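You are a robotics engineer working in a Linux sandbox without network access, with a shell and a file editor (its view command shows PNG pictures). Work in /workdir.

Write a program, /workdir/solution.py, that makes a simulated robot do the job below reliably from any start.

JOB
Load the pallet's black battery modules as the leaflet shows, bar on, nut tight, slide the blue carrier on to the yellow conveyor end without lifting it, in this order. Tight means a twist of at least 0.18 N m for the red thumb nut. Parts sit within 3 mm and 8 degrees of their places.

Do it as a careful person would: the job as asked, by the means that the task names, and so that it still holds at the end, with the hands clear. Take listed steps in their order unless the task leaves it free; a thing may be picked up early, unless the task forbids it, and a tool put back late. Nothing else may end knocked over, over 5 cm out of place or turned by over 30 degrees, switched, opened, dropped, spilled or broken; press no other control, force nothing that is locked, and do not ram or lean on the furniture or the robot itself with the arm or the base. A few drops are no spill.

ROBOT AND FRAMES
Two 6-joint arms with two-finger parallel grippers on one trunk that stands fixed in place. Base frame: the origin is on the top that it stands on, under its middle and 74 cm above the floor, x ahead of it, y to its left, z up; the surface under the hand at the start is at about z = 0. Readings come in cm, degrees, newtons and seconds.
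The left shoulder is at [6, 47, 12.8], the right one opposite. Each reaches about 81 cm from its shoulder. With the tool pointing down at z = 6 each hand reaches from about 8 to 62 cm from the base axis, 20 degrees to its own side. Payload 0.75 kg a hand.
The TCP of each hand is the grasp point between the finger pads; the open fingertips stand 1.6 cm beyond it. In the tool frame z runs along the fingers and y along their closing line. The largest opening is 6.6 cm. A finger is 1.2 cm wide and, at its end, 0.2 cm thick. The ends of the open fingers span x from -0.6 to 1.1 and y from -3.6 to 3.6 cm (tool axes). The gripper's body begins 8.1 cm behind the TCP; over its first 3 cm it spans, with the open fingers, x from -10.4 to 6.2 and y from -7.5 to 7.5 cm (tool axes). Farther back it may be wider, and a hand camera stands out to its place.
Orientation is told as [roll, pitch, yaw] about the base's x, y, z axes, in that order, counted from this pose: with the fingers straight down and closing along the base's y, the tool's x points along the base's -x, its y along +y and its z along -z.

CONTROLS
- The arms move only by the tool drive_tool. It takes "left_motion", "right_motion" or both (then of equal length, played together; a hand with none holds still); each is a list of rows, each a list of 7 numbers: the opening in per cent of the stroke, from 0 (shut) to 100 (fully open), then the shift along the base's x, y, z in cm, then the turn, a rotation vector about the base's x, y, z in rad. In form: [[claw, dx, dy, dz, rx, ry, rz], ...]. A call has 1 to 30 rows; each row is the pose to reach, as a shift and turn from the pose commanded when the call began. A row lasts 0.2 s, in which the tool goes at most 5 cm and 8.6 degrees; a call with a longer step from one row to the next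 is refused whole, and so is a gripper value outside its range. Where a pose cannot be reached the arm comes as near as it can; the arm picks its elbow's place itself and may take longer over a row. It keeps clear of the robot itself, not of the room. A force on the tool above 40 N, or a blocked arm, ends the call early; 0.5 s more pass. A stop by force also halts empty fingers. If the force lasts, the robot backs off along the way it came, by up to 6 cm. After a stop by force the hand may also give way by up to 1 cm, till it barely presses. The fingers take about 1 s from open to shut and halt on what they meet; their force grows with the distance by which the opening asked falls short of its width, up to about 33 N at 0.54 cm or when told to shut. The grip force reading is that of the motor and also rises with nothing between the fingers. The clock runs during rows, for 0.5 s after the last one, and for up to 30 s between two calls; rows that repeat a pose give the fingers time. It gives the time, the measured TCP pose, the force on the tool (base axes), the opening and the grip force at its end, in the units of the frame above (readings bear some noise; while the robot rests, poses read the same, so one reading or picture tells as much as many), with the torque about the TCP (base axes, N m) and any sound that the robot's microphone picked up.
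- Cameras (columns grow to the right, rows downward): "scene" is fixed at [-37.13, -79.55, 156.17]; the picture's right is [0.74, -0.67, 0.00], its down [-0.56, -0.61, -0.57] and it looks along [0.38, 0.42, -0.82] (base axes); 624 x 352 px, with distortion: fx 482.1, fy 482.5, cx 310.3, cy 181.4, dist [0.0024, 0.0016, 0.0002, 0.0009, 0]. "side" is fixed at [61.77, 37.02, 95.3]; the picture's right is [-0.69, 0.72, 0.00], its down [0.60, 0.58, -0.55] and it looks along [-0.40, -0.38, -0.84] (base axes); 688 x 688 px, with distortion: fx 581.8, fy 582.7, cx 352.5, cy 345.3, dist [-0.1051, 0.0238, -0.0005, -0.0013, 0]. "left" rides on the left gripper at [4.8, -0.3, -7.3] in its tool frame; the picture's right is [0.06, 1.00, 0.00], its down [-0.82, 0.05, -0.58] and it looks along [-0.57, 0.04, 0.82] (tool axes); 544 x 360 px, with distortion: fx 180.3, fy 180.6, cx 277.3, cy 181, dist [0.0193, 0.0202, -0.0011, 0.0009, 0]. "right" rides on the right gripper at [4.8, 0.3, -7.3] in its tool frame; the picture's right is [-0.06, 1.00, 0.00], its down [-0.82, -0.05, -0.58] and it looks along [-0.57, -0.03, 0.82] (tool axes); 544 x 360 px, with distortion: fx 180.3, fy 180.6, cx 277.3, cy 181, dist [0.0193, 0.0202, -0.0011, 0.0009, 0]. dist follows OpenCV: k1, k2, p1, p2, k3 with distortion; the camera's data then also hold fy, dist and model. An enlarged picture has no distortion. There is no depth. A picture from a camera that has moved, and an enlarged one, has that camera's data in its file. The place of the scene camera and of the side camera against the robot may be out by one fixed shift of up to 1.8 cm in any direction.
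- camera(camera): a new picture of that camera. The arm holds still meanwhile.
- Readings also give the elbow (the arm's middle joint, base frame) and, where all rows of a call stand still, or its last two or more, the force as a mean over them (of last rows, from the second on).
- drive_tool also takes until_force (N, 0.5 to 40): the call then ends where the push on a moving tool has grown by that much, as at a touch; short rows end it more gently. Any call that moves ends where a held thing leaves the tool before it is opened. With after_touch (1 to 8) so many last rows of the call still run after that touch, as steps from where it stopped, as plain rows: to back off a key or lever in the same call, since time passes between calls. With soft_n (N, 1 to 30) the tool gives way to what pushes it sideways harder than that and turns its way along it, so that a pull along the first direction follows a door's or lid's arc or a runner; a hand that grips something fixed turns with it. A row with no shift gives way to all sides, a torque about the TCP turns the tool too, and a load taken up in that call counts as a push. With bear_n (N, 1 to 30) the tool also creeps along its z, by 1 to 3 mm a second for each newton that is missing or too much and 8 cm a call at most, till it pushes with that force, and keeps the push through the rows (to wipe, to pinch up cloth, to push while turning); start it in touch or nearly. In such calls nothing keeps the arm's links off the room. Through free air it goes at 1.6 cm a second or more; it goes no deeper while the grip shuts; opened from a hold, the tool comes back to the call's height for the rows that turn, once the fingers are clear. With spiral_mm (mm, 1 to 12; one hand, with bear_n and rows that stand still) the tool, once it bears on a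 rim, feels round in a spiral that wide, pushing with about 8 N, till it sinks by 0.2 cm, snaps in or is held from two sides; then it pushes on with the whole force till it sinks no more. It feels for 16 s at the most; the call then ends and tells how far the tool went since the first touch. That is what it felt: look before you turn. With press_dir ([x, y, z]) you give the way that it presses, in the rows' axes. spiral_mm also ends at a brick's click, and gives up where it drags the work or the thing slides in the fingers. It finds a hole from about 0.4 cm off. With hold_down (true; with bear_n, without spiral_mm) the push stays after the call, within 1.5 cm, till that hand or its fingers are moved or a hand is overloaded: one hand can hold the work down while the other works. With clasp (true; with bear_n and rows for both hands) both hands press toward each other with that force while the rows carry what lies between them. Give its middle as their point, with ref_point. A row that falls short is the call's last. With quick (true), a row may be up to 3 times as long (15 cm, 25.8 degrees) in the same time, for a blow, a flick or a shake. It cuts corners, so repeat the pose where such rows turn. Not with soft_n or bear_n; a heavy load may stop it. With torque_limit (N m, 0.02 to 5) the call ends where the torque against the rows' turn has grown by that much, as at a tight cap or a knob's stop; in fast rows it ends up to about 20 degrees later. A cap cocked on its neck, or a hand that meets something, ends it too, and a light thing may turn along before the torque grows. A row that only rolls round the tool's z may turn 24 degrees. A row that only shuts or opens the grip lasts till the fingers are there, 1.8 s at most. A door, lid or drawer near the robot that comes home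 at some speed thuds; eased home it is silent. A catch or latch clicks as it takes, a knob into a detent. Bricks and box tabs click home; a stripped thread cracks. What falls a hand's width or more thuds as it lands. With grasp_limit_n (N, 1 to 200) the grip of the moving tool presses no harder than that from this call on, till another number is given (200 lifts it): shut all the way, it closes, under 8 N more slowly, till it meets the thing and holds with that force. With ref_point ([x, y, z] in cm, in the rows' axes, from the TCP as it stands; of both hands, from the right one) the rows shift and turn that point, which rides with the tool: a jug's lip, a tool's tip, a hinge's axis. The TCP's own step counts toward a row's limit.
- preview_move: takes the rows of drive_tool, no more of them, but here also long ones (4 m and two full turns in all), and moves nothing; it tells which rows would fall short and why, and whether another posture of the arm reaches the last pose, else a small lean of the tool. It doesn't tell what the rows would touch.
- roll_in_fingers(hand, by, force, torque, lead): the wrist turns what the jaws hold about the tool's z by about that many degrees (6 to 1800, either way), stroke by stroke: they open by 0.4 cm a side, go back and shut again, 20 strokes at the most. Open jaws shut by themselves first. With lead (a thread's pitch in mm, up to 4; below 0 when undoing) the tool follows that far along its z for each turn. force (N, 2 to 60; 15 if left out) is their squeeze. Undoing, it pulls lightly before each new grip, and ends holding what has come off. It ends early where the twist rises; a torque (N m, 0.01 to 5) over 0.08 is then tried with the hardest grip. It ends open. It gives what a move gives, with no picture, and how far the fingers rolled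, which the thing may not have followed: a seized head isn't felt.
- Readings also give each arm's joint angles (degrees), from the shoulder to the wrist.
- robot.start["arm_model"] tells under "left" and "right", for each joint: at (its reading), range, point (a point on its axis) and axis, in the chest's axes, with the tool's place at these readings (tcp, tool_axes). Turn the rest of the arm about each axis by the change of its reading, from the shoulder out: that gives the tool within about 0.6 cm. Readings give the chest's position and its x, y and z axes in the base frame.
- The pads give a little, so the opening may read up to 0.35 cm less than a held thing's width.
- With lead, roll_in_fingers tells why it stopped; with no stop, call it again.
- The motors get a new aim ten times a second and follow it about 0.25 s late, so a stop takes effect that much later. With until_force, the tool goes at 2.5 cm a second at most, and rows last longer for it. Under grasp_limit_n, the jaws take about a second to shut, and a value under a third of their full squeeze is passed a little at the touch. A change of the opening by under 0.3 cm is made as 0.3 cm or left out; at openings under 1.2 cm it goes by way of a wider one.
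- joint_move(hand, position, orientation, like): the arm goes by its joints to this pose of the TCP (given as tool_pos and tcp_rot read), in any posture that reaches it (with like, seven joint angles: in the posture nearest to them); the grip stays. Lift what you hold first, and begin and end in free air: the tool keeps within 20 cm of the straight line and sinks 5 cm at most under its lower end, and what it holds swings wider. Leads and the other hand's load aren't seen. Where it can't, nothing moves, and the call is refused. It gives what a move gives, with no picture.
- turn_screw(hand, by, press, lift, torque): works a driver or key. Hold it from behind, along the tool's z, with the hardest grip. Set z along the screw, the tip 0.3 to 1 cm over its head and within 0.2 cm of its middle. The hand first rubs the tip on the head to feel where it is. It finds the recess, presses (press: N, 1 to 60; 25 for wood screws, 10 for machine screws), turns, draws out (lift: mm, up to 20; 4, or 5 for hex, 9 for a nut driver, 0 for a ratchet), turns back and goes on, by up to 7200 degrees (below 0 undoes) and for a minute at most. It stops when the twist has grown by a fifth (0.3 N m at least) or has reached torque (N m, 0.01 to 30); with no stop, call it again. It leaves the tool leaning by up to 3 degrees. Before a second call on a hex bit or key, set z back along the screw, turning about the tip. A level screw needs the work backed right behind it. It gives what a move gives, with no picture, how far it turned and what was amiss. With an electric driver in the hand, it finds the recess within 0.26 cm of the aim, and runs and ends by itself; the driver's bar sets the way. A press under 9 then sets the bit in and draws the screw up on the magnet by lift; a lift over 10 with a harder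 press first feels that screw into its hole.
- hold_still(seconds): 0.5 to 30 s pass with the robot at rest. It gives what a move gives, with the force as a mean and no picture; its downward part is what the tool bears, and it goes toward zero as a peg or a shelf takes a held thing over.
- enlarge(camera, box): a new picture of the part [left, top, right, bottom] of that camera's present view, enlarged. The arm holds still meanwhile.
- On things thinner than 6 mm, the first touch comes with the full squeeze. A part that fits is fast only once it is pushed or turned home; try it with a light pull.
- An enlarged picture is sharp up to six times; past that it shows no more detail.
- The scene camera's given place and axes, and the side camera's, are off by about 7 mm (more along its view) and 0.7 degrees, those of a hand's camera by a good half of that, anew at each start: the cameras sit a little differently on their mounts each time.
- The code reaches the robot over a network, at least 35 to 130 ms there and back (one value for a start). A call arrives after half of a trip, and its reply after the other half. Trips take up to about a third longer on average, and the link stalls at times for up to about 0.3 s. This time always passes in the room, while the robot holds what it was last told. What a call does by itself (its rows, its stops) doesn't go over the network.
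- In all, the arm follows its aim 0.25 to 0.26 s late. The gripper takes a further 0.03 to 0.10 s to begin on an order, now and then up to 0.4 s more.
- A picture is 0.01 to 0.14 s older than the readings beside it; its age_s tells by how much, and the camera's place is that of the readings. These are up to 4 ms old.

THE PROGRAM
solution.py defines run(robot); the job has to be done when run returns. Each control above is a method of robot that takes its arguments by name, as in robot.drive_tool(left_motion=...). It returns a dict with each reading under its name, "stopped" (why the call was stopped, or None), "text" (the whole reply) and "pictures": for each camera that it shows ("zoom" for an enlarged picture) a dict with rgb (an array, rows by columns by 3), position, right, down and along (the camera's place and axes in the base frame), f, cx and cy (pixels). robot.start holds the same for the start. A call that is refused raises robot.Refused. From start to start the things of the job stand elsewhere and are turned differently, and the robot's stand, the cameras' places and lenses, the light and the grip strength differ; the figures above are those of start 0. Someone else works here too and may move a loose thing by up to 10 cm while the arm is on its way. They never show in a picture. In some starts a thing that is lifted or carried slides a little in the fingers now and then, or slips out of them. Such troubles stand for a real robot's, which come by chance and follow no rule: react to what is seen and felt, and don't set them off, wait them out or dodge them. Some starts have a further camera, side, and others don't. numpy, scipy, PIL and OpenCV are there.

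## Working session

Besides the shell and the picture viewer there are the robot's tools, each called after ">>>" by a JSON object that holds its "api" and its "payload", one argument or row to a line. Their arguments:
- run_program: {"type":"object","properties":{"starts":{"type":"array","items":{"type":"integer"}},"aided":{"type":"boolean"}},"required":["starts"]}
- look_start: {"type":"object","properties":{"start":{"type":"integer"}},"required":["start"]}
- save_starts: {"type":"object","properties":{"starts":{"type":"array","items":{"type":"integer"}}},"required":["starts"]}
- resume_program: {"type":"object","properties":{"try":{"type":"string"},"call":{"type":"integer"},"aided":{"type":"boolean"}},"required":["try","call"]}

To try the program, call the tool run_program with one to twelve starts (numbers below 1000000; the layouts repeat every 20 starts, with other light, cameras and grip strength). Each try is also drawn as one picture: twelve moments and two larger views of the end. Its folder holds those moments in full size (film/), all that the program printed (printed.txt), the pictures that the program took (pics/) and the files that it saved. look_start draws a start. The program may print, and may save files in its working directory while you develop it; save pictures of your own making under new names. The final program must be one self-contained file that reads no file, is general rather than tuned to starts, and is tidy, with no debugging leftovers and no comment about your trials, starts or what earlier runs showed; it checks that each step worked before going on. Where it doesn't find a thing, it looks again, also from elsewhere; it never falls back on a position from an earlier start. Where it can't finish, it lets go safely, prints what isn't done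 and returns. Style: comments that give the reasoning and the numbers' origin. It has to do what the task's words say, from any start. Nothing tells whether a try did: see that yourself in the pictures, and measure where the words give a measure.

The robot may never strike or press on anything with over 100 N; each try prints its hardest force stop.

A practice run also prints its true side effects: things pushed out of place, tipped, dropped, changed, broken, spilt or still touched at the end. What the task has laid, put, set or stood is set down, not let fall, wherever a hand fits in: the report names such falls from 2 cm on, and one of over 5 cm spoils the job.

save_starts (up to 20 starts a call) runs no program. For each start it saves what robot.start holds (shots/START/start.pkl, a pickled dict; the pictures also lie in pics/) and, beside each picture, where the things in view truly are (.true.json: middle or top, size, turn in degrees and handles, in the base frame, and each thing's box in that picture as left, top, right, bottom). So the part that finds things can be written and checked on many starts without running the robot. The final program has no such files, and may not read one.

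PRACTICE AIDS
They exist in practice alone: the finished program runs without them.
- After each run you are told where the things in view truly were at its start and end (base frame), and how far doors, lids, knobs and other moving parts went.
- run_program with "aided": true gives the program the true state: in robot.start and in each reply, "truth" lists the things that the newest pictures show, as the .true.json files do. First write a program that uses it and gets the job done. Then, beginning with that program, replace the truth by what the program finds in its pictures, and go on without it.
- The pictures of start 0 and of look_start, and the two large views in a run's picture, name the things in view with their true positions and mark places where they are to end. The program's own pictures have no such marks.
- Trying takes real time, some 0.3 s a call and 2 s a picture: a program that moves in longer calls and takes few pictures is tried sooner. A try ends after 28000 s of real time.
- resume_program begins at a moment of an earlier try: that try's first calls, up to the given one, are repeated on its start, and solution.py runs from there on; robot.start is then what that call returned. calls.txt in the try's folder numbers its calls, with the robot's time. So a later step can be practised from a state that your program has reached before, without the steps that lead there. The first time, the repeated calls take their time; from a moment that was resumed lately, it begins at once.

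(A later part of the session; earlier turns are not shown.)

```bash
cd /workdir; cat src/e_cell.py src/f_handler.py
```

```text
# ---------------------------------------------------------------------------------------------
# The work cell: what stands where, and how the hands get about in it

class Cell:
    FREE_Z = RIM_Z + STUD_TOP + TIP_Z + 2.0     # at this height an empty hand clears everything
    # Places from which a hand looks at the carrier to calibrate itself: cm back toward the
    # shoulder, cm aside, height, lean, roll and twist. They differ in every joint.
    STANCES = [(6, 0, 29, 12, 0, 0), (2, 6, 22, 4, -10, 40), (20, 0, 23, 28, 0, 0),
               (3, -6, 23, 16, 12, -25), (0, 0, 22, 0, 0, 10), (10, 5, 27, 20, -12, 25),
               (8, -4, 25, 10, 6, -10)]

    def __init__(self, robot):
        self.robot = robot
        self.arms = self.left, self.right = Arm(robot, "left"), Arm(robot, "right")
        self.carrier = None
        self.module, self.bar, self.nut = Module(), Bar(), Nut()
        self.loaded = []        # numbers of the filled pockets

    def seat(self, pocket, carrier=None):
        return (self.carrier if carrier is None else carrier) @ frame(place=(*POCKETS[pocket], SEAT_Z))

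    def cylinders(self):
        """All that stands up from the bench, as (pose of the top, radius, length)."""
        modules = self.module.loose + [self.seat(pocket) for pocket in self.loaded]
        post = (raised(self.carrier, STUD_TOP), POST_R, STUD_TOP + POCKET_DEPTH)
        return [post] + [(module, MODULE_R, MODULE_H) for module in modules]

    def pillars(self, but):
        """What a hand has to keep clear of, as (x, y, radius, top), but for the thing at a pose."""
        rails = [(*at(self.carrier, (x, y, 0))[:2], 1.0, RAIL_Z)
                 for x in (-RAIL_X, RAIL_X) for y in np.arange(-48, 16, 1.5)]
        return np.array(rails + [(0, 0, MAST_R, 10)] + [
            (*top[:2, 3], radius, top[2, 3]) for top, radius, _ in self.cylinders() if apart(top, but) > 1.5])

    def park(self, arm):
        """Fold an arm up in front of its own shoulder, out of the other's way."""
        home = frame(DOWN, arm.points[1] * [1, 1, 0] + (19, -6 * arm.sign, 27))
        if apart(arm.pose, home) > 3:
            self.travel(arm, home, self.FREE_Z)

    def travel(self, arm, goal, height):
        """Straight up to the height, across, and straight down to the goal, as far as the reach allows."""
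        def above(pose):
            high = raised(pose, max(height - pose[2, 3], 0))
            return high if arm.stretch(high) < 60.4 else arm.drawn_in(high)

        if arm.unsure:
            arm.move(above(arm.pose), pressing=True)
            arm.renew_command()
        arm.move(*[above(pose) for pose in (arm.pose, goal) if pose[2, 3] < height - 0.3], goal)

    def go(self, arm, goal, height=FREE_Z):
        self.park(self.right if arm is self.left else self.left)
        self.travel(arm, goal, height)

    def nearer(self, pose):
        """Both arms, the one nearer to a pose first."""
        return sorted(self.arms, key=lambda arm: norm(pose[:3, 3] - arm.points[1]))

    def look_down(self, arm, middle, reach):
        """A picture from above of a strip along a pose's y, `reach` to either side of it.

        The fingers leave a band free whose middle lies 11 degrees off the tool's z, toward them.
        """
        yaw = arm.sign * ((arm.sign * heading(middle) + 127) % 180 - 127)
        if not arm.held:
            arm.opening = STROKE
        for lean in (0, 6, 12, 18, 24):
            axes, sight = tool_axes(yaw, lean), -tool_axes(yaw, lean + 11)[:, 2]
            camera = middle[:3, 3] + sight * (37.3 - middle[2, 3]) / sight[2]
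            pose = frame(axes, camera - axes @ arm.mount[:3, 3])
            if arm.reaches(pose):
                break
        self.go(arm, arm.drawn_in(pose))
        return arm.look(at(middle, rectangle(7, reach, 0, (2, 2), 1)[:, :3]), widest=400)

    def stance(self, arm, point, back, aside, height, lean=0, roll=0, twist=0):
        """A pose from which the hand's camera faces a point."""
        out = unit((point - arm.points[1]) * [1, 1, 0])
        place = point * [1, 1, 0] - back * out + aside * arm.sign * np.cross(out, UP) + height * UP
        yaw = np.degrees(np.arctan2(out[1], out[0])) - arm.sign * twist
        yaw = arm.sign * np.clip(arm.sign * yaw, -120, 45)
        axes = about_z(yaw) @ rot([np.radians(-roll * arm.sign), 0, 0]) @ tool_axes(0, lean)
        return arm.drawn_in(frame(axes, place))

    def overviews(self, arm, bearings):
        """Whole pictures of the bench: from high up by a hand, then by the fixed cameras."""
        for bearing in bearings:
            point = arm.points[1] + about_z(-arm.sign * bearing)[:, 0] * 32
            self.go(arm, self.stance(arm, point, 0, 0, 32, 15))
            yield arm.look()
        self.park(arm)
        for name in ("side", "scene"):
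            if name in self.robot.start["pictures"]:
                picture = self.robot.camera(camera=name)["pictures"][name]
                yield View(picture, told_pose(picture))

    def patches(self, arm, bearings, colour, height, least):
        """Poses of the patches of a colour that have at least that area, from view after view."""
        for view in self.overviews(arm, bearings):
            for area, outline in blobs(view, (35, 0, height), 70, colour)[:3]:
                pose = long_axis_pose(outline, height)
                if area > least and any(norm(pose[:2, 3] - a.points[1, :2]) < 62 for a in self.arms):
                    yield pose

    def sight_carrier(self, arm, guess, stance, reach):
        """Fit the carrier's rims as an uncalibrated arm sees them; None if they aren't there."""
        try:
            self.go(arm, self.stance(arm, guess[:3, 3], *stance))
        except Mishap:
            return None
        view = arm.look(at(guess, rectangle(*PLATE, 0, (3, 5), 1)[:, :3]), margin=10 + 3 * reach)
        # Up to 6 degrees of error in the camera's aim make the carrier look 12 % nearer or farther.
        starts = scan(view, guess, rim_edges(20), reach, 8, range(-9, 10, 3),
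                      np.linspace(0.88, 1.12, 7), top=4)
        fit = best_of(track(view, start, spread(2, 2, 5, 5), rim_edges(40), widths=(6, 5, 4, 3, 3, 2, 2, 1.5))
                      for start in starts)
        if fit.share < 0.5 or fit.count < 180:
            return None
        return arm, arm.q, inv(view.pose) @ fit.pose, fit.weight

    def sight_fingers(self, arm):
        """The tool's pose in the camera's frame, from the fingertips; None if they don't show."""
        edges = finger_edges(arm.width)
        view = arm.look(at(arm.pose, edges[:, :3]), past_fingers=False)
        fit = track(view, arm.pose, spread(0.4, 0.4, 0.7, 0.7), edges,
                    widths=(30, 20, 12, 8, 5, 3, 2, 2))
        return inv(view.pose) @ fit.pose if fit.share > 0.6 else None

    def get_ready(self):
        """Find the carrier, and calibrate both arms on it."""
        for arm in self.arms:
            self.park(arm)
        for patch in self.patches(self.left, (65, 85, 40), is_blue, RIM_Z - 1, 60):
            guess = frame(place=(*patch[:2, 3], RIM_Z))     # the conveyor runs across the bench
            first = self.nearer(guess)[0]
            sight = self.sight_carrier(first, guess, self.STANCES[0], 9)
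            if sight:
                break
        else:
            raise Trouble("the carrier isn't to be seen")
        sights, fingers = [sight], {}
        self.carrier, _ = calibrate([first], sights, fingers, guess)
        for arm in sorted(self.arms, key=lambda arm: arm is not first):
            for stance in self.STANCES[arm is first:]:
                known = [sight for sight in sights if sight[0] is arm]
                if len(known) >= 5 and arm in fingers:
                    break
                sight = self.sight_carrier(arm, self.carrier, stance, 3 if known else 6)
                if sight:
                    sights.append(sight)
                    if arm not in fingers and (seen := self.sight_fingers(arm)) is not None:
                        fingers[arm] = seen
                    self.carrier, misfit = calibrate(self.arms, sights, fingers, self.carrier)
            if sum(sight[0] is arm for sight in sights) < 3:
                raise Trouble(f"the {arm.side} hand's camera doesn't make out the carrier")
        print(f"Calibrated on {len(sights)} pictures, with a misfit of {misfit:.1f} sigma.")

    def see_carrier(self, view, hiding=()):
        """The carrier's pose as this view has it, or None. It may have rolled along the conveyor."""
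        cov = spread(0.3, 0.15, 0.3, 0.5)
        edges = unhidden(view, self.carrier, rim_edges(60), self.cylinders() + list(hiding))
        edges = edges[view.shows(at(self.carrier, edges[:, :3]))]
        if len(edges) < 30:
            return None
        starts = [self.carrier] + scan(view, self.carrier, edges, 2.5, 12, top=2)
        fit = best_of(track(view, start, cov, edges, widths=(4, 3, 2, 2, 1.5)) for start in starts)
        if fit.share < 0.5 or fit.count < 25:
            return None
        self.carrier = frame(about_z(heading(fit.pose)), (*fit.pose[:2, 3], RIM_Z))
        return fit.pose

    def see_stud(self, arm):
        """Correct the carrier's place by the end of its stud; False if that isn't near its place."""
        end = raised(self.carrier, STUD_TOP)
        view = arm.look(at(end, circle(UP * 0, 1.5, 8, 1)[:, :3]))
        flat = circle(UP * 0, STUD_FLAT, 48, 1)
        sketch = np.vstack([flat, circle(UP * (STUD_FLAT - STUD_R), STUD_R, 48, 1)])
        images = [view.grey, -view.grey]        # bright steel may glare or look dull
        for start in scan(view, end, sketch, 0.8, 45, top=2, images=images):
            fit = track(view, start, spread(0.1, 0.03, 0.1, 0.1), flat, widths=(4, 3, 3), images=images)
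            if fit.count > 0.72 * len(flat):
                self.carrier = frame(self.carrier[:3, :3], (*fit.pose[:2, 3], RIM_Z))
                return True
        return False

    def find_again(self):
        """Find the carrier anew from above, by its lids or its empty pockets; gives the picture."""
        empty = [pocket for pocket in range(len(POCKETS)) if pocket not in self.loaded]
        by_lids = len(empty) <= len(self.loaded)
        pockets, height, radius, side = ((self.loaded, SEAT_Z + LID_Z, LID_R, -1) if by_lids
                                         else (empty, 0, RIM_IN, 1))
        rings = np.vstack([circle((*POCKETS[pocket], height), radius, 32, side) for pocket in pockets])
        for along in (0, -10, 10):
            middle = self.carrier @ frame(place=(0, along, 0))
            view = self.look_down(self.nearer(middle)[0], raised(middle, height), 14)
            images = self.module.images(view) if by_lids else [view.grey]
            fit = best_of(track(view, start, spread(0.5, 0.3, 0.3, 1), rings, widths=(4, 3, 2, 2), images=images)
                          for start in scan(view, middle, rings, 11, 9, images=images))
            if fit.count > 0.5 * len(rings):
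                self.carrier = frame(self.carrier[:3, :3], (*fit.pose[:2, 3], RIM_Z))
                return view
        raise Trouble("the carrier is no longer to be seen")


# ---------------------------------------------------------------------------------------------
# Finding, taking and carrying a part

class Handler(Cell):
    HOVER = 1.5             # a carried part waits this far above its place for the last look

    def note(self, part, view, middle, reach):
        """Bring the list of loose parts up to date with what a view shows round a pose.

        A module's lip looks like the lid of a nearer one, so on a line of sight the lowest counts.
        """
        seen, eye = [], view.pose[:3, 3]
        taken = [self.seat(pocket) for pocket in self.loaded] if part is self.module else []
        for top in sorted(part.tops):
            plane = frame(place=(*middle[:2, 3], top))
            for pose in part.spot(view, plane, reach, part.STANDING, part.turns, top=12):
                sight = unit(pose[:3, 3] - eye)
                borne = top <= TRAY_TOP or apart(pose, self.carrier) < PLATE[1]
                if borne and all(norm(np.cross(sight, other[:3, 3] - eye)) > MODULE_R for other in seen + taken):
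                    seen.append(part.standing(view, pose))
        if part is self.module:
            part.loose = seen + [old for old in part.loose if all(apart(old, new) > 4 for new in seen)]
        elif seen:
            part.loose = seen[:1]
        return seen

    def hints(self, part):
        """Poses where a whole picture suggests such a part."""
        if part is self.module:
            yield from self.patches(self.left, (35, 0, 70), is_brown, 5, 80)
        elif part is self.nut:
            yield from self.patches(self.right, (15, 50, -15), is_red, part.tops[0], 2.5)
        else:
            plane = frame(place=(35, -20, part.tops[0]))
            for view in self.overviews(self.right, (30, 60, 0)):
                yield from scan(view, plane, part.sketch(), 32, 4, part.turns, top=2)

    def missing(self, part):
        return (len(POCKETS) - len(self.loaded) if part is self.module else 1) - len(part.loose)

    def look_for(self, part, place, steps):
        """Look down at a place, and at these steps from it, until no part is missing."""
        for step in steps:
            middle = frame(place[:3, :3], (*at(place, (*step, 0))[:2], part.tops[0]))
            arm = self.nearer(middle)[0]
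            if part is self.module:
                self.note(part, self.look_down(arm, middle, 15), middle, 17)
            else:
                self.note(part, self.look_down(arm, middle, 9), middle, 9)
            if self.missing(part) <= 0:
                break

    def survey(self, part):
        for place in self.hints(part):
            self.look_for(part, place, [(0, 0), (-5, 0), (5, 0)] if part is self.module else [(0, 0)])
            if part.loose:
                return
        raise Trouble(f"no {part.name} is to be seen")

    def search(self, part, place):
        """Look round the place where a part went missing: it may have been moved, or have rolled."""
        ring = [(0, 0), (-11, 0), (11, 0), (0, -15), (0, 15)]
        self.look_for(part, frame(place=place[:3, 3]), ring)

    def carry_height(self, part, source, target):
        """Height for a part's top at which it clears all that stands near its way."""
        way = np.linspace(source[:2, 3], target[:2, 3], 60)
        tops = [top for x, y, radius, top in self.pillars(source)
                if norm(way - (x, y), axis=1).min() < radius + part.radius + 1.5]
        if part is not self.module:     # the fingers' tips hang nearly as low as these flat parts
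            tops.append(RIM_Z + STUD_TOP)
        return max(tops + [RIM_Z]) + 1.8 + part.height

    def room(self, part, tool, pillars):
        near = pillars[norm(pillars[:, :2] - tool[:2, 3], axis=1) < 20]
        return clearance(at(tool, gripper_points(part.opening)), near) if len(near) else 9.0

    def plan(self, arm, part, source, target):
        """The grip with most room at both ends and the target's turn for it; None if out of reach."""
        pillars, height = self.pillars(source), self.carry_height(part, source, target)
        options = []
        for cost, grip in part.grips(source):
            for turned in (target @ frame(about_z(turn)) for turn in part.symmetry):
                ends = [source @ grip, turned @ grip]
                highs = [raised(end, height - pose[2, 3]) for end, pose in zip(ends, (source, turned))]
                if all(arm.may_reach(pose) for pose in ends + highs):
                    room = min(self.room(part, end, pillars) for end in ends)
                    twist = sum(abs(heading(end) + 40 * arm.sign) for end in ends)
                    strain = max(max(map(arm.stretch, highs)) - 58, 0)      # leave reach for corrections
                    if room > 0.2:
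                        options.append((cost + 3 * max(0.9 - room, 0) + 0.002 * twist + 0.4 * strain,
                                        grip, turned, ends + highs))
        for _, grip, turned, poses in sorted(options, key=lambda option: option[0]):
            if all(map(arm.reaches, poses)):
                return grip, turned
        return None

    def bench_place(self, part):
        """A free spot that both arms reach, between the mast and the conveyor."""
        x = min((MAST_R + self.carrier[0, 3] - RAIL_X) / 2 + 2, 15)
        spots = [frame(place=(x, y, part.height)) for y in (-3, -5, -1, -7, 1, 3)]
        return max(spots, key=lambda spot: min([apart(spot, other) for other in self.module.loose] + [13]))

    def take(self, arm, part, source, grip):
        """Look at a part from just above, and grasp it; False if it stands otherwise than planned."""
        depth = -at(grip, (0, 0, TIP_Z))[2]
        arm.opening = part.opening
        self.go(arm, raised(source @ grip, depth + 2.2))
        view = arm.look(at(source, circle(UP * 0, 8 if part is self.module else 4, 12, 1)[:, :3]), margin=0)
        seen = self.note(part, view, source, 11 if part is self.module else 3)
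        part.loose = [other for other in part.loose if other is not source]
        seen = [pose for pose in seen if norm(gap(source, pose)[:3]) < 1.2]
        if not seen:
            if self.missing(part) > 0:
                raise Mishap("it is no longer where it was")
            return False
        found = min((seen[0] @ frame(about_z(turn)) for turn in part.symmetry),
                    key=lambda pose: norm(gap(source, pose)[3:]))
        if part is self.nut:
            found = frame(source[:3, :3], found[:3, 3])
        tool = found @ grip
        if norm(gap(source, found)[3:]) > np.radians(8) or self.room(part, tool, self.pillars(found)) < 0.1:
            return False
        part.loose = [other for other in part.loose if other is not seen[0]]
        arm.move(raised(tool, depth + 0.7), tool, speed=2.5)
        arm.settle(tool, within=0.2 if part is self.module else 0.1)
        in_hand = inv(arm.pose) @ found
        arm.grip(part.width - SQUEEZE)
        if not arm.holds(part.width):
            raise Mishap("the fingers missed it")
        arm.held, arm.in_hand, part.source = part, in_hand, found
        return True

    def see_held(self, arm, points=np.zeros((0, 3))):
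        """A picture of the held part and of these points; brings arm.in_hand up to date.

        Between two pads a part slides along them, or swings about their closing line.
        """
        part, expected = arm.held, arm.pose @ arm.in_hand
        view = arm.look(np.vstack([at(expected, part.span()), points]), widest=part.widest)
        for swing in (0, 15, -15):
            guess = arm.pose @ frame(rot([0, np.radians(swing), 0])) @ arm.in_hand
            seen = part.spot(view, guess, 2, part.HELD, part.held_turns, np.linspace(0.8, 1.1, 7))
            if seen:
                arm.in_hand = inv(arm.pose) @ seen[0]
                break
        return view

    def carry(self, arm, goal):
        """Carry the held part over everything in between to above a pose, and look at it there."""
        source = arm.pose @ arm.in_hand
        height = self.carry_height(arm.held, source, goal)
        above = arm.holding(raised(goal, height - goal[2, 3]))
        self.go(arm, above, above[2, 3])
        self.see_held(arm)

    def let_go(self, arm):
        """Ease the push first, or the hand would spring on when the fingers open."""
        part = arm.held
        arm.move(arm.pose, pressing=True)
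        arm.grip(part.opening)
        arm.move(raised(arm.pose, part.depths[0] + 1.5), speed=2.5)

    def set_down(self, arm, spot):
        """Stand the held part on the bench."""
        part = arm.held
        self.carry(arm, spot)
        arm.move(arm.holding(raised(spot, self.HOVER)))
        arm.press(arm.holding(spot), 5)
        spot = levelled(arm.pose @ arm.in_hand)
        self.let_go(arm)
        part.loose.append(spot)

    def put_aside(self, arm):
        """Free a hand: a module is stood on the bench, turned as it is; the others go back."""
        part, turn = arm.held, levelled(arm.pose @ arm.in_hand)[:3, :3]
        self.set_down(arm, frame(turn, self.bench_place(part)[:3, 3]) if part is self.module else part.source)

    def recover(self, arm, part):
        """After a mishap, free the hand and see how things stand."""
        if arm.held:
            self.put_aside(arm)
            self.find_again()
        else:
            arm.grip(part.opening)
            self.search(part, arm.pose)

    def fetch(self, part, on_carrier, fit):
        """Bring a part to its place on the carrier and have fit(arm, place) put it in.

        One arm takes it all the way if it can; else it changes hands on the bench.
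        """
        arm, troubled = self.left, False
        for _ in range(12):
            try:
                if troubled:
                    self.recover(arm, part)
                    troubled = False
                if not part.loose:
                    self.survey(part)
                target, bench = self.carrier @ frame(place=on_carrier), self.bench_place(part)
                source = min(part.loose, key=lambda pose: (pose[2, 3] > part.height + 2, apart(pose, target)))
                near, far = self.nearer(target)
                for arm, goal in (near, target), (far, target), (far, bench), (near, bench):
                    if plan := self.plan(arm, part, source, goal):
                        break
                else:
                    raise Trouble(f"a {part.name} stands where no hand can take it")
                if self.take(arm, part, source, plan[0]):
                    (fit if goal is target else self.set_down)(arm, plan[1])
                    if goal is target:
                        return
            except Mishap as mishap:
                print(f"The {part.name}: {mishap}.")
                troubled = True
        raise Trouble(f"the {part.name} couldn't be brought to its place")
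```

```bash
cd /workdir; cat src/g_job.py dev/shim.py dev/rp.py dev/mkresume.py; ls; ls runs* tries* 2>/dev/null | head -50
```

```text
# ---------------------------------------------------------------------------------------------
# The job

class Job(Handler):
    TWIST = 0.26            # N m: well over the 0.18 asked for, and under the 0.33 at which the pads slip
    STROKE_END = 150        # degrees: the wrist turns from minus this to plus this, of its 175

    def insert_module(self, pocket, arm, seat):
        """Aim the module's foot at the pocket, both seen in one picture, and press it home."""
        self.carry(arm, seat)
        for _ in range(3):
            tool = arm.holding(seat)
            if not arm.may_reach(tool) or self.room(self.module, tool, self.pillars(seat)) < 0:
                raise Mishap("it sits askew in the fingers")
            arm.move(arm.holding(raised(seat, POCKET_DEPTH + self.HOVER)), speed=3)
            view = self.see_held(arm, at(seat, circle(-UP * SEAT_Z, 7, 8, 1)[:, :3]))
            carrier = self.see_carrier(view, [(arm.pose @ arm.in_hand, MODULE_R, MODULE_H)])
            if carrier is None:
                raise Mishap("its pocket isn't where it was")
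            seat = self.seat(pocket, carrier)
            arm.settle(arm.holding(raised(seat, POCKET_DEPTH + 0.6)), at(arm.in_hand, -UP * MODULE_H), 0.12)
            arm.press(arm.holding(seat), 7)
            self.see_held(arm)
            # On the rim it would stand 1.4 cm or more too high.
            if abs((arm.pose @ arm.in_hand)[2, 3] - seat[2, 3]) < 0.5:
                self.let_go(arm)
                self.loaded.append(pocket)
                return
        raise Mishap("it won't go into its pocket")

    def check_module(self, pocket, view):
        """Strike a module off as loaded unless this view, or one from elsewhere, shows it seated."""
        part, seat = self.module, self.seat(pocket)
        seen = part.spot(view, seat, 1.5, part.STANDING)
        for step in (0, 0, 0), (-3, 5, 0):
            if seen and norm(gap(seat, seen[0])[:3]) < 0.6 and abs(heading(inv(seat) @ seen[0])) < 6:
                return
            view = self.look_down(self.nearer(seat)[0], seat @ frame(place=step), 8)
            seen = part.spot(view, seat, 1.5, part.STANDING)
        self.loaded.remove(pocket)
        self.search(part, seat)

    def load_modules(self):
        """Fill the pockets, then look at all of them; what is amiss is taken and put in again."""
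        for _ in range(3):
            for pocket, (x, y) in enumerate(POCKETS):
                if pocket not in self.loaded:
                    self.fetch(self.module, (x, y, SEAT_Z), partial(self.insert_module, pocket))
            view, self.module.loose = self.find_again(), []
            for pocket in range(len(POCKETS)):
                self.check_module(pocket, view)
            if len(self.loaded) == len(POCKETS):
                return
        raise Trouble("the modules don't all sit as the leaflet shows")

    def aim_at_stud(self, arm, place, aside, aheads):
        """Hold the part so far beside and ahead of the stud that it is seen; gives the place, corrected."""
        on_carrier = inv(self.carrier) @ place
        forward = about_z(heading(arm.holding(place)))[:, 0]
        for ahead in aheads:
            self.carry(arm, frame(place=ahead * forward + (aside, 0, 0)) @ place)
            if self.see_stud(arm):
                return self.carrier @ on_carrier
        raise Mishap("the stud isn't where it was")

    def lay_bar(self, arm, place):
        """The hole clears the stud by 2.5 mm a side; then the post's chamfer leads it home."""
        over = STUD_TOP - SEAT_Z
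        for force in (9, 13, 17):
            place = self.aim_at_stud(arm, place, -5.2, (0.5, -0.7, 2.0))
            arm.move(arm.holding(raised(place, over + self.HOVER)), speed=2)
            arm.settle(arm.holding(raised(place, over + 0.7)), arm.in_hand[:3, 3], 0.12)
            arm.press(arm.holding(place), force)
            self.see_held(arm)
            # On the chamfer it would lie 0.65 cm or more too high.
            if abs((arm.pose @ arm.in_hand)[2, 3] - place[2, 3]) < 0.35:
                self.let_go(arm)
                return
        raise Mishap("it won't go over the post")

    def fit_bar(self):
        self.fetch(self.bar, (0, 0, SEAT_Z + BAR_T), self.lay_bar)

    def start_nut(self, arm, place):
        """Slip the nut over the stud as far as its thread; it stays there by itself."""
        for force in (6, 8, 10):
            place = self.aim_at_stud(arm, place, 0, (1.8, 3.0, 4.2))
            arm.move(arm.holding(raised(place, 0.8)), speed=1.5)
            arm.settle(arm.holding(raised(place, 0.45)), at(arm.in_hand, -UP * NUT_H), 0.05)
            arm.press(arm.holding(raised(place, -NUT_FREE)), force)
            self.see_held(arm)
            nut = arm.pose @ arm.in_hand
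            if nut[2, 3] < place[2, 3] - NUT_FREE / 2 and apart(nut, place) < 0.4:
                arm.move(arm.pose, pressing=True)
                arm.grip(self.nut.opening)
                self.tighten(arm, nut)
                return
        raise Mishap("it won't go over the stud")

    def see_nut(self, arm, nut):
        view = arm.look(at(nut, circle(UP * 0, 2.4, 8, 1)[:, :3]))
        seen = self.nut.spot(view, levelled(nut), 1.2, self.nut.STANDING, scales=(0.92, 1, 1.08))
        if not seen:
            raise Mishap("it isn't on the stud")
        return levelled(seen[0])

    def tighten(self, arm, nut):
        """Run the nut down by strokes of the wrist, each centred anew, and pull it tight."""
        part, friction = self.nut, []
        seated = RIM_Z + SEAT_Z + BAR_T + NUT_H

        def twist():
            return arm.reply[arm.side + "_torque"][2]

        for _ in range(14):                 # its 8 mm of M8 thread take 8 strokes
            arm.move(raised(arm.pose, 1))   # so that the fingertips don't sweep the bar round
            arm.roll(-self.STROKE_END - arm.wrist)
            nut = self.see_nut(arm, nut)
            tool = frame(tool_axes(heading(arm.pose)), nut[:3, 3] + UP * (TIP_Z - part.depths[0]))
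            arm.settle(tool, within=0.13)
            arm.grip(part.width - SQUEEZE)
            best = 0
            if arm.roll(self.STROKE_END - arm.wrist, torque_limit=0.12):
                friction.append(twist())
            else:
                # Seated, its twist grows by 0.005 N m a degree. Two readings halve the noise.
                readings = [0]
                while best < self.TWIST and len(readings) < 14 and arm.wrist < 168:
                    arm.roll(5)
                    readings.append(twist() - np.median(friction + [0.05]))
                    best = max(best, np.mean(readings[-2:]))
                    if readings[-1] < best - 0.1:
                        break               # the pads have slipped over a lobe
            arm.grip(part.opening)
            if best > self.TWIST - 0.04:
                nut = self.see_nut(arm, nut)
                if nut[2, 3] < seated + 0.35:
                    print(f"The nut is down on the bar, and tight with {best:.2f} N m.")
                    arm.move(raised(arm.pose, 4), speed=2.5)
                    arm.roll(-arm.wrist)
                    return
                break
        arm.move(raised(arm.pose, 4), speed=2.5)
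        arm.roll(-arm.wrist)
        raise Trouble("the nut doesn't come tight on the bar")

    def fit_nut(self):
        self.fetch(self.nut, (0, 0, STUD_TOP + NUT_H), self.start_nut)

    def find_end(self, arm):
        """The carrier's place at the yellow stop, looked for down the conveyor."""
        for along in (-2.5, -1.7, -3.3):
            middle = self.carrier @ frame(place=(0, along * PLATE[1], STOP_Z - RIM_Z))
            view = self.look_down(arm, middle, 22)
            for _, outline in blobs(view, middle[:3, 3], 28, is_yellow)[:3]:
                x, y = ((outline - middle[:2, 3]) @ middle[:2, :2]).T
                # Only the stop lies between the rails. Its back is the edge that nothing mirrors.
                across = y[abs(x) < 5]
                back = across[across < across.min(initial=99) + 0.6]
                if len(back) > 25 and view.shows(at(middle, [(0, back.min() - 1, 0)])).all():
                    return middle @ frame(place=(0, back.mean() + STOP_T + PLATE[1], RIM_Z - STOP_Z))
        raise Trouble("the yellow end isn't to be seen")

    def follow_nut(self, arm):
        """Find the clamped carrier from above, by the nut on its axis."""
        for along in (0, -10, 10):
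            top = self.carrier @ frame(place=(0, along, SEAT_Z + BAR_T + NUT_H))
            seen = self.nut.spot(self.look_down(arm, top, 11), top, 11, self.nut.STANDING)
            if seen:
                self.carrier = frame(self.carrier[:3, :3], (*seen[0][:2, 3], RIM_Z))
                return
        raise Trouble("the loaded carrier isn't to be seen")

    def send_off(self):
        """Hold the carrier by its bar and walk it up to the stop, at the height where it stands."""
        arm = self.right
        end = self.find_end(arm)
        # Across the bar between the two leading pairs of modules, the fingertips just above them.
        grip = frame(tool_axes(90), (0, (POCKETS[0][1] + POCKETS[1][1]) / 2, SEAT_Z + 0.25 + TIP_Z))
        for _ in range(4):
            self.follow_nut(arm)
            if at(inv(end), self.carrier[:3, 3])[1] < 0.4:
                print("The carrier stands on the yellow end, against the stop.")
                return
            tool, arm.opening = self.carrier @ grip, STROKE
            self.go(arm, raised(tool, 2))
            arm.move(tool, speed=1.5)
            arm.settle(tool, within=0.15)
            arm.grip(BAR_W - SQUEEZE)
            if arm.holds(BAR_W):
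                in_hand = inv(arm.pose) @ self.carrier
                # 5 cm a second; the last cm at half that, and 0.8 cm of the soft joints' give more.
                for short, speed in (1.0, 1.0), (-0.8, 0.4):
                    arm.move(end @ frame(place=(0, short, -0.1)) @ inv(in_hand), speed=speed, pressing=True)
                self.carrier = frame(end[:3, :3], (*(arm.pose @ in_hand)[:2, 3], RIM_Z))
            arm.grip(STROKE)
            arm.move(raised(arm.pose, 3), speed=1.5)
        raise Trouble("the carrier doesn't stay at the stop")

    def withdraw(self):
        """Set down what a hand still holds, and take both hands clear."""
        for arm in self.arms:
            if arm.held:
                self.put_aside(arm)
        for arm in self.arms:
            arm.grip(max(arm.opening, min(arm.width + 0.9, STROKE)))
            self.park(arm)


def run(robot):
    job = Job(robot)
    steps = [("finding the carrier", job.get_ready), ("loading the modules", job.load_modules),
             ("putting the bar on", job.fit_bar), ("tightening the nut", job.fit_nut),
             ("sliding the carrier", job.send_off)]
    for number, (_, step) in enumerate(steps):
        try:
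            step()
        except (Trouble, Mishap, robot.Refused) as trouble:
            print(f"Stopped: {trouble}. Not done: {', '.join(name for name, _ in steps[number:])}.")
            break
    try:
        job.withdraw()
    except (Mishap, robot.Refused) as trouble:
        print(f"The hands couldn't be taken clear: {trouble}.")


# ======================= DEV SHIM =======================
import pickle, traceback, functools
np.set_printoptions(precision=2, suppress=True, linewidth=200)
LOG, CALLS, TRUTH, VIEWS = [], [], [], []
def say(*a): LOG.append(f"[{len(CALLS):3d}] " + " ".join(str(x) for x in a))
def P(p): return "None" if p is None else f"{p[:3,3]} h{heading(p):.1f} t{tilt(p):.1f}"
def true(name, near):
    c = [t for t in TRUTH if name in t["name"]]
    if not c: return ""
    t = min(c, key=lambda t: norm(np.array(t["centre"]) - near))
    return f"| err {near - np.array(t['centre'])} trueyaw {t['yaw']+90:.0f} tilt {t['tilt']}"
class Rec:
    def __init__(s, robot):
        s.r, s.start, s.Refused = robot, robot.start, robot.Refused
    def __getattr__(s, name):
        def call(**k):
            try: rep = getattr(s.r, name)(**k)
            except s.Refused as e:
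                CALLS.append((name, k, str(e))); say("REFUSED", name, e); raise
            CALLS.append((name, k, dict(rep)))
            th = rep.get("truth")
            if th is not None and rep.get("pictures"): TRUTH[:] = th
            if rep.get("stopped"): say("STOPPED", name, rep["stopped"])
            txt = rep.get("text", "")
            for ln in txt.split("\n"):
                if False and not ln.startswith(("left_", "right_", "chest", "truth", "t:")) or "sound" in ln.lower() or "heard" in ln.lower(): say("   text:", ln[:300])
            return rep
        return call
def wrap(cls, name, fmt):
    if not hasattr(cls, name): return
    f = getattr(cls, name)
    @functools.wraps(f)
    def g(s, *a, **k):
        FITS.clear()
        r = f(s, *a, **k)
        try:
            m = fmt(s, r, *a, **k)
            if m: say(name, m)
        except Exception as e: say(name, "fmt error", repr(e))
        return r
    setattr(cls, name, g)
FITS = []
_track = track
def track(view, expected, cov, edges, *a, **k):
    f = _track(view, expected, cov, edges, *a, **k); FITS.append(f); VIEWS.append((len(CALLS), view, f, edges)); return f
def FS(): return " ".join(f"{f.count}/{f.share:.2f}" for f in FITS[:8])
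def mv(s, r, *w, **k):
    e = gap(w[-1], s.pose)
    return f"{s.side[0]} t={s.reply['t']:.0f} to {P(w[-1])} err {e[:3]} {np.degrees(norm(e[3:])):.1f}deg F{np.array(s.reply[s.side+'_ft_force'])} w{s.width}"
wrap(Arm, "move", mv)
wrap(Arm, "roll", lambda s, r, d, **k: f"{d:.0f} t={s.reply['t']:.0f} wrist {s.wrist:.0f} F{np.array(s.reply[s.side+'_ft_force'])} T{s.reply[s.side+'_torque'][2]} w{s.width}")
wrap(Arm, "renew_command", lambda s, r: f"{s.side[0]} unsure {s.unsure} slack {np.degrees(s.slack)}")
wrap(Arm, "grip", lambda s, r, o, **k: f"{s.side[0]} {o:.1f} -> {s.width} f{s.reply[s.side+'_finger_force']}")
wrap(Cell, "sight_carrier", lambda s, r, arm, *a: FS() + " " + (P(arm.pose @ arm.mount @ r[2]) if r else "None"))
wrap(Cell, "sight_fingers", lambda s, r, arm: FS() + (f" {gap(np.eye(4), arm.told_mount @ r)}" if r is not None else " None"))
wrap(Cell, "get_ready", lambda s, r: P(s.carrier) + true("carrier", s.carrier[:3,3] + (0,0,3.3)) + "".join(f"\n   {np.degrees(a.offset)} {gap(a.told_mount, a.mount)[:3]} {np.degrees(gap(a.told_mount, a.mount)[3:])}" for a in s.arms))
wrap(Cell, "see_carrier", lambda s, r, *a, **k: FS() + " " + P(r) + (true("carrier", r[:3,3] + (0,0,3.3)) if r is not None else ""))
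NAMES = {"module": "module", "bar": "hold-down bar", "nut": "nut"}
def tr(part, m): return true(NAMES[part.name], at(m, (0, 0, -part.height / 2)))
wrap(Handler, "note", lambda s, r, part, *a, **k: part.name + " " + FS() + "".join("\n        " + P(m) + tr(part, m) for m in r))
_sh = Handler.see_held
def see_held(s, arm, *a, **k):
    ih = arm.in_hand; FITS.clear()
    v = _sh(s, arm, *a, **k)
    g = gap(ih, arm.in_hand); p = arm.pose @ arm.in_hand
    say("see_held", arm.held.name, FS(), "None" if ih is arm.in_hand else P(p) + f" inhand {arm.in_hand[:3,3]} d{g[:3]} {np.degrees(g[3:]).round(1)}", tr(arm.held, p))
    return v
Handler.see_held = see_held
wrap(Cell, "see_stud", lambda s, r, *a, **k: FS() + f" {r} " + P(s.carrier) + true("carrier", s.carrier[:3,3] + (0,0,3.3)))
wrap(Cell, "find_again", lambda s, r, *a, **k: FS() + " " + P(s.carrier) + true("carrier", s.carrier[:3,3] + (0,0,3.3)))
wrap(Job, "follow_nut", lambda s, r, *a, **k: FS() + " " + P(s.carrier) + true("carrier", s.carrier[:3,3] + (0,0,3.3)))
wrap(Job, "see_nut", lambda s, r, *a, **k: FS() + " " + P(r) + tr(s.nut, r))
wrap(Job, "find_end", lambda s, r, *a, **k: FS() + " " + P(r))
wrap(Job, "check_module", lambda s, r, p, v: FS() + f" {p} {p in s.loaded}")
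_print = print
def print(*a): say("PRINT", *a); _print(*a)
_run = run
def run(robot, save=True):
    try: _run(Rec(robot))
    except Exception: say(traceback.format_exc()); print(traceback.format_exc()[-900:])
    if save:
        open("log.txt", "w").write("\n".join(LOG) + "\n")
        pickle.dump((dict(robot.start), CALLS), open("calls.pkl", "wb"))
"""Replay a recorded run through the current code (with the shim). from rp import *"""
import pickle,sys,glob,types,cv2,numpy as np
sys.path.insert(0,'/workdir/dev')
from plot import grid
class End(BaseException): pass
def calls(run): return pickle.load(open(glob.glob(f'/workdir/runs/{run}*/calls.pkl')[0],'rb'))
def load(own=None):
    m=types.ModuleType('s')
    src=open(glob.glob(f'/workdir/runs/{own}*/solution.py')[0]).read() if own else open('/workdir/dev/sol.py').read()+open('/workdir/dev/shim.py').read()
    exec(compile(src,'sol','exec'),m.__dict__);return m
def replay(run,stop=10**9,own=False,m=None):
    start,C=calls(run);m=m or load(run if own else None)
    class Refused(Exception): pass
    class Fake:
        def __init__(s): s.start,s.Refused,s.k=start,Refused,0
        def __getattr__(s,name):
            def call(**k):
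                if s.k>=min(len(C),stop): raise End
                n,_,rep=C[s.k]
                if n!=name: print('diverged at',s.k,n,name); raise End
                s.k+=1
                if isinstance(rep,str): raise Refused(rep)
                return rep
            return call
    J=m.Job.__init__
    def init(s,*a): m.JOB=s;J(s,*a)
    m.Job.__init__=init
    try: m.run(Fake(),save=False)
    except End: pass
    return m
def pic(C,n):
    return np.asarray(list(C[n-1][2]['pictures'].values())[0]['rgb'])
def draw(m,v,pose,E,gamma=.7,col=(255,0,0),im=None):
    if im is None: im=(255*(v.rgb/255)**gamma*(0.7+0.3*v.free[...,None])).astype(np.uint8).copy()
    if pose is not None:
        for p in v.pix(m.at(pose,E[:,:3])): cv2.circle(im,(int(p[0]*16),int(p[1]*16)),10,col,-1,cv2.LINE_AA,4)
    return im
def show(m,ns,cols=3,gamma=.7,k=0):
    ims=[]
    for n in ns:
        V=[x for x in m.VIEWS if x[0]==n];im=None
        groups={}
        for _,v,f,E in V: groups.setdefault(round(float(np.abs(E[:,:2]).max())),[]).append((v,f,E))
        for g,col in zip(groups.values(),[(255,0,0),(0,255,0),(255,255,0),(255,0,255)]*3):
            v,f,E=max(g,key=lambda x:x[1].count);im=draw(m,v,f.pose,E,gamma,col,im)
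        cv2.putText(im,str(n),(5,20),0,.6,(255,255,0),2);ims.append(im)
    grid(ims,cols,rgb=True)
"""mkresume.py run step|call [next]: dev/state.py lets solution.py go on from the start of Job.<step> (or own call number) in that run."""
import sys,copy,base64,zlib; sys.path.insert(0,'/workdir/dev')
from rp import *
run,step=sys.argv[1:3]
m=load(run); snap={}
def plain(o,skip): return {k:copy.deepcopy(v) for k,v in vars(o).items() if k not in skip}
def take(s):
    snap.update(call=len(m.CALLS),arms=[plain(a,('robot','whole','reply')) for a in s.arms],
        job=plain(s,('robot','arms','left','right','module','bar','nut')),loose=[p.loose for p in (s.module,s.bar,s.nut)])
if step.isdigit():
    replay(run,m=m,stop=int(step)); take(m.JOB); step=sys.argv[3]
else:
    def g(s,*a): take(s); raise End
    setattr(m.Job,step,g); replay(run,m=m)
if hasattr(m,'SNAP'): snap['start']=m.SNAP['start']; snap['call']+=m.SNAP['call']
else:
    st=calls(run)[0]
    snap['start']={k:v for k,v in st.items() if k not in('pictures','truth','text')}
    snap['start']['pictures']={n:{k:(v if k!='rgb' else np.asarray(v).shape) for k,v in p.items()} for n,p in st['pictures'].items()}
blob=base64.b64encode(zlib.compress(pickle.dumps(snap))).decode()
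open('/workdir/dev/state.py','w').write(f'''

import base64, zlib
SNAP = pickle.loads(zlib.decompress(base64.b64decode({blob!r})))
_init = Job.__init__
def init(s, robot):
    now = robot.start
    st = dict(SNAP["start"]); st["pictures"] = {{n: dict(p, rgb=np.zeros(p["rgb"])) for n, p in st["pictures"].items()}}
    robot.start = st
    _init(s, robot)
    for arm, d in zip(s.arms, SNAP["arms"]):
        vars(arm).update(d)
        if "t" in now: arm.reply = now
    vars(s).update(SNAP["job"])
    for p, l in zip((s.module, s.bar, s.nut), SNAP["loose"]): p.loose = l
Job.__init__ = init
for name in ("get_ready", "load_modules", "fit_bar", "fit_nut", "send_off"):
    if name == {step!r}: break
    setattr(Job, name, lambda s: None)
''')
print('resume at call',snap['call'])
__pycache__
build.sh
dev
mont.py
pics
runs
shots
solution.py
src
src_old1
start0
tools_summary.py
v
runs:
002_start1
003_start9
004_start9
005_start3
005_start9
006_start29
007_start3
008_start26
008_start31
009_start26
010_start26
011_start21
011_start26
012_start21
013_start20
013_start27
013_start31
013_start32
013_start33
013_start34
014_start40
014_start42
014_start43
014_start44
014_start45
014_start46
014_start47
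014_start48
014_start50
014_start55
014_start57
014_start59
015_start46
016_start57
016_start63
016_start67
016_start69
016_start71
016_start72
016_start73
016_start74
016_start75
016_start76
016_start78
016_start79
```

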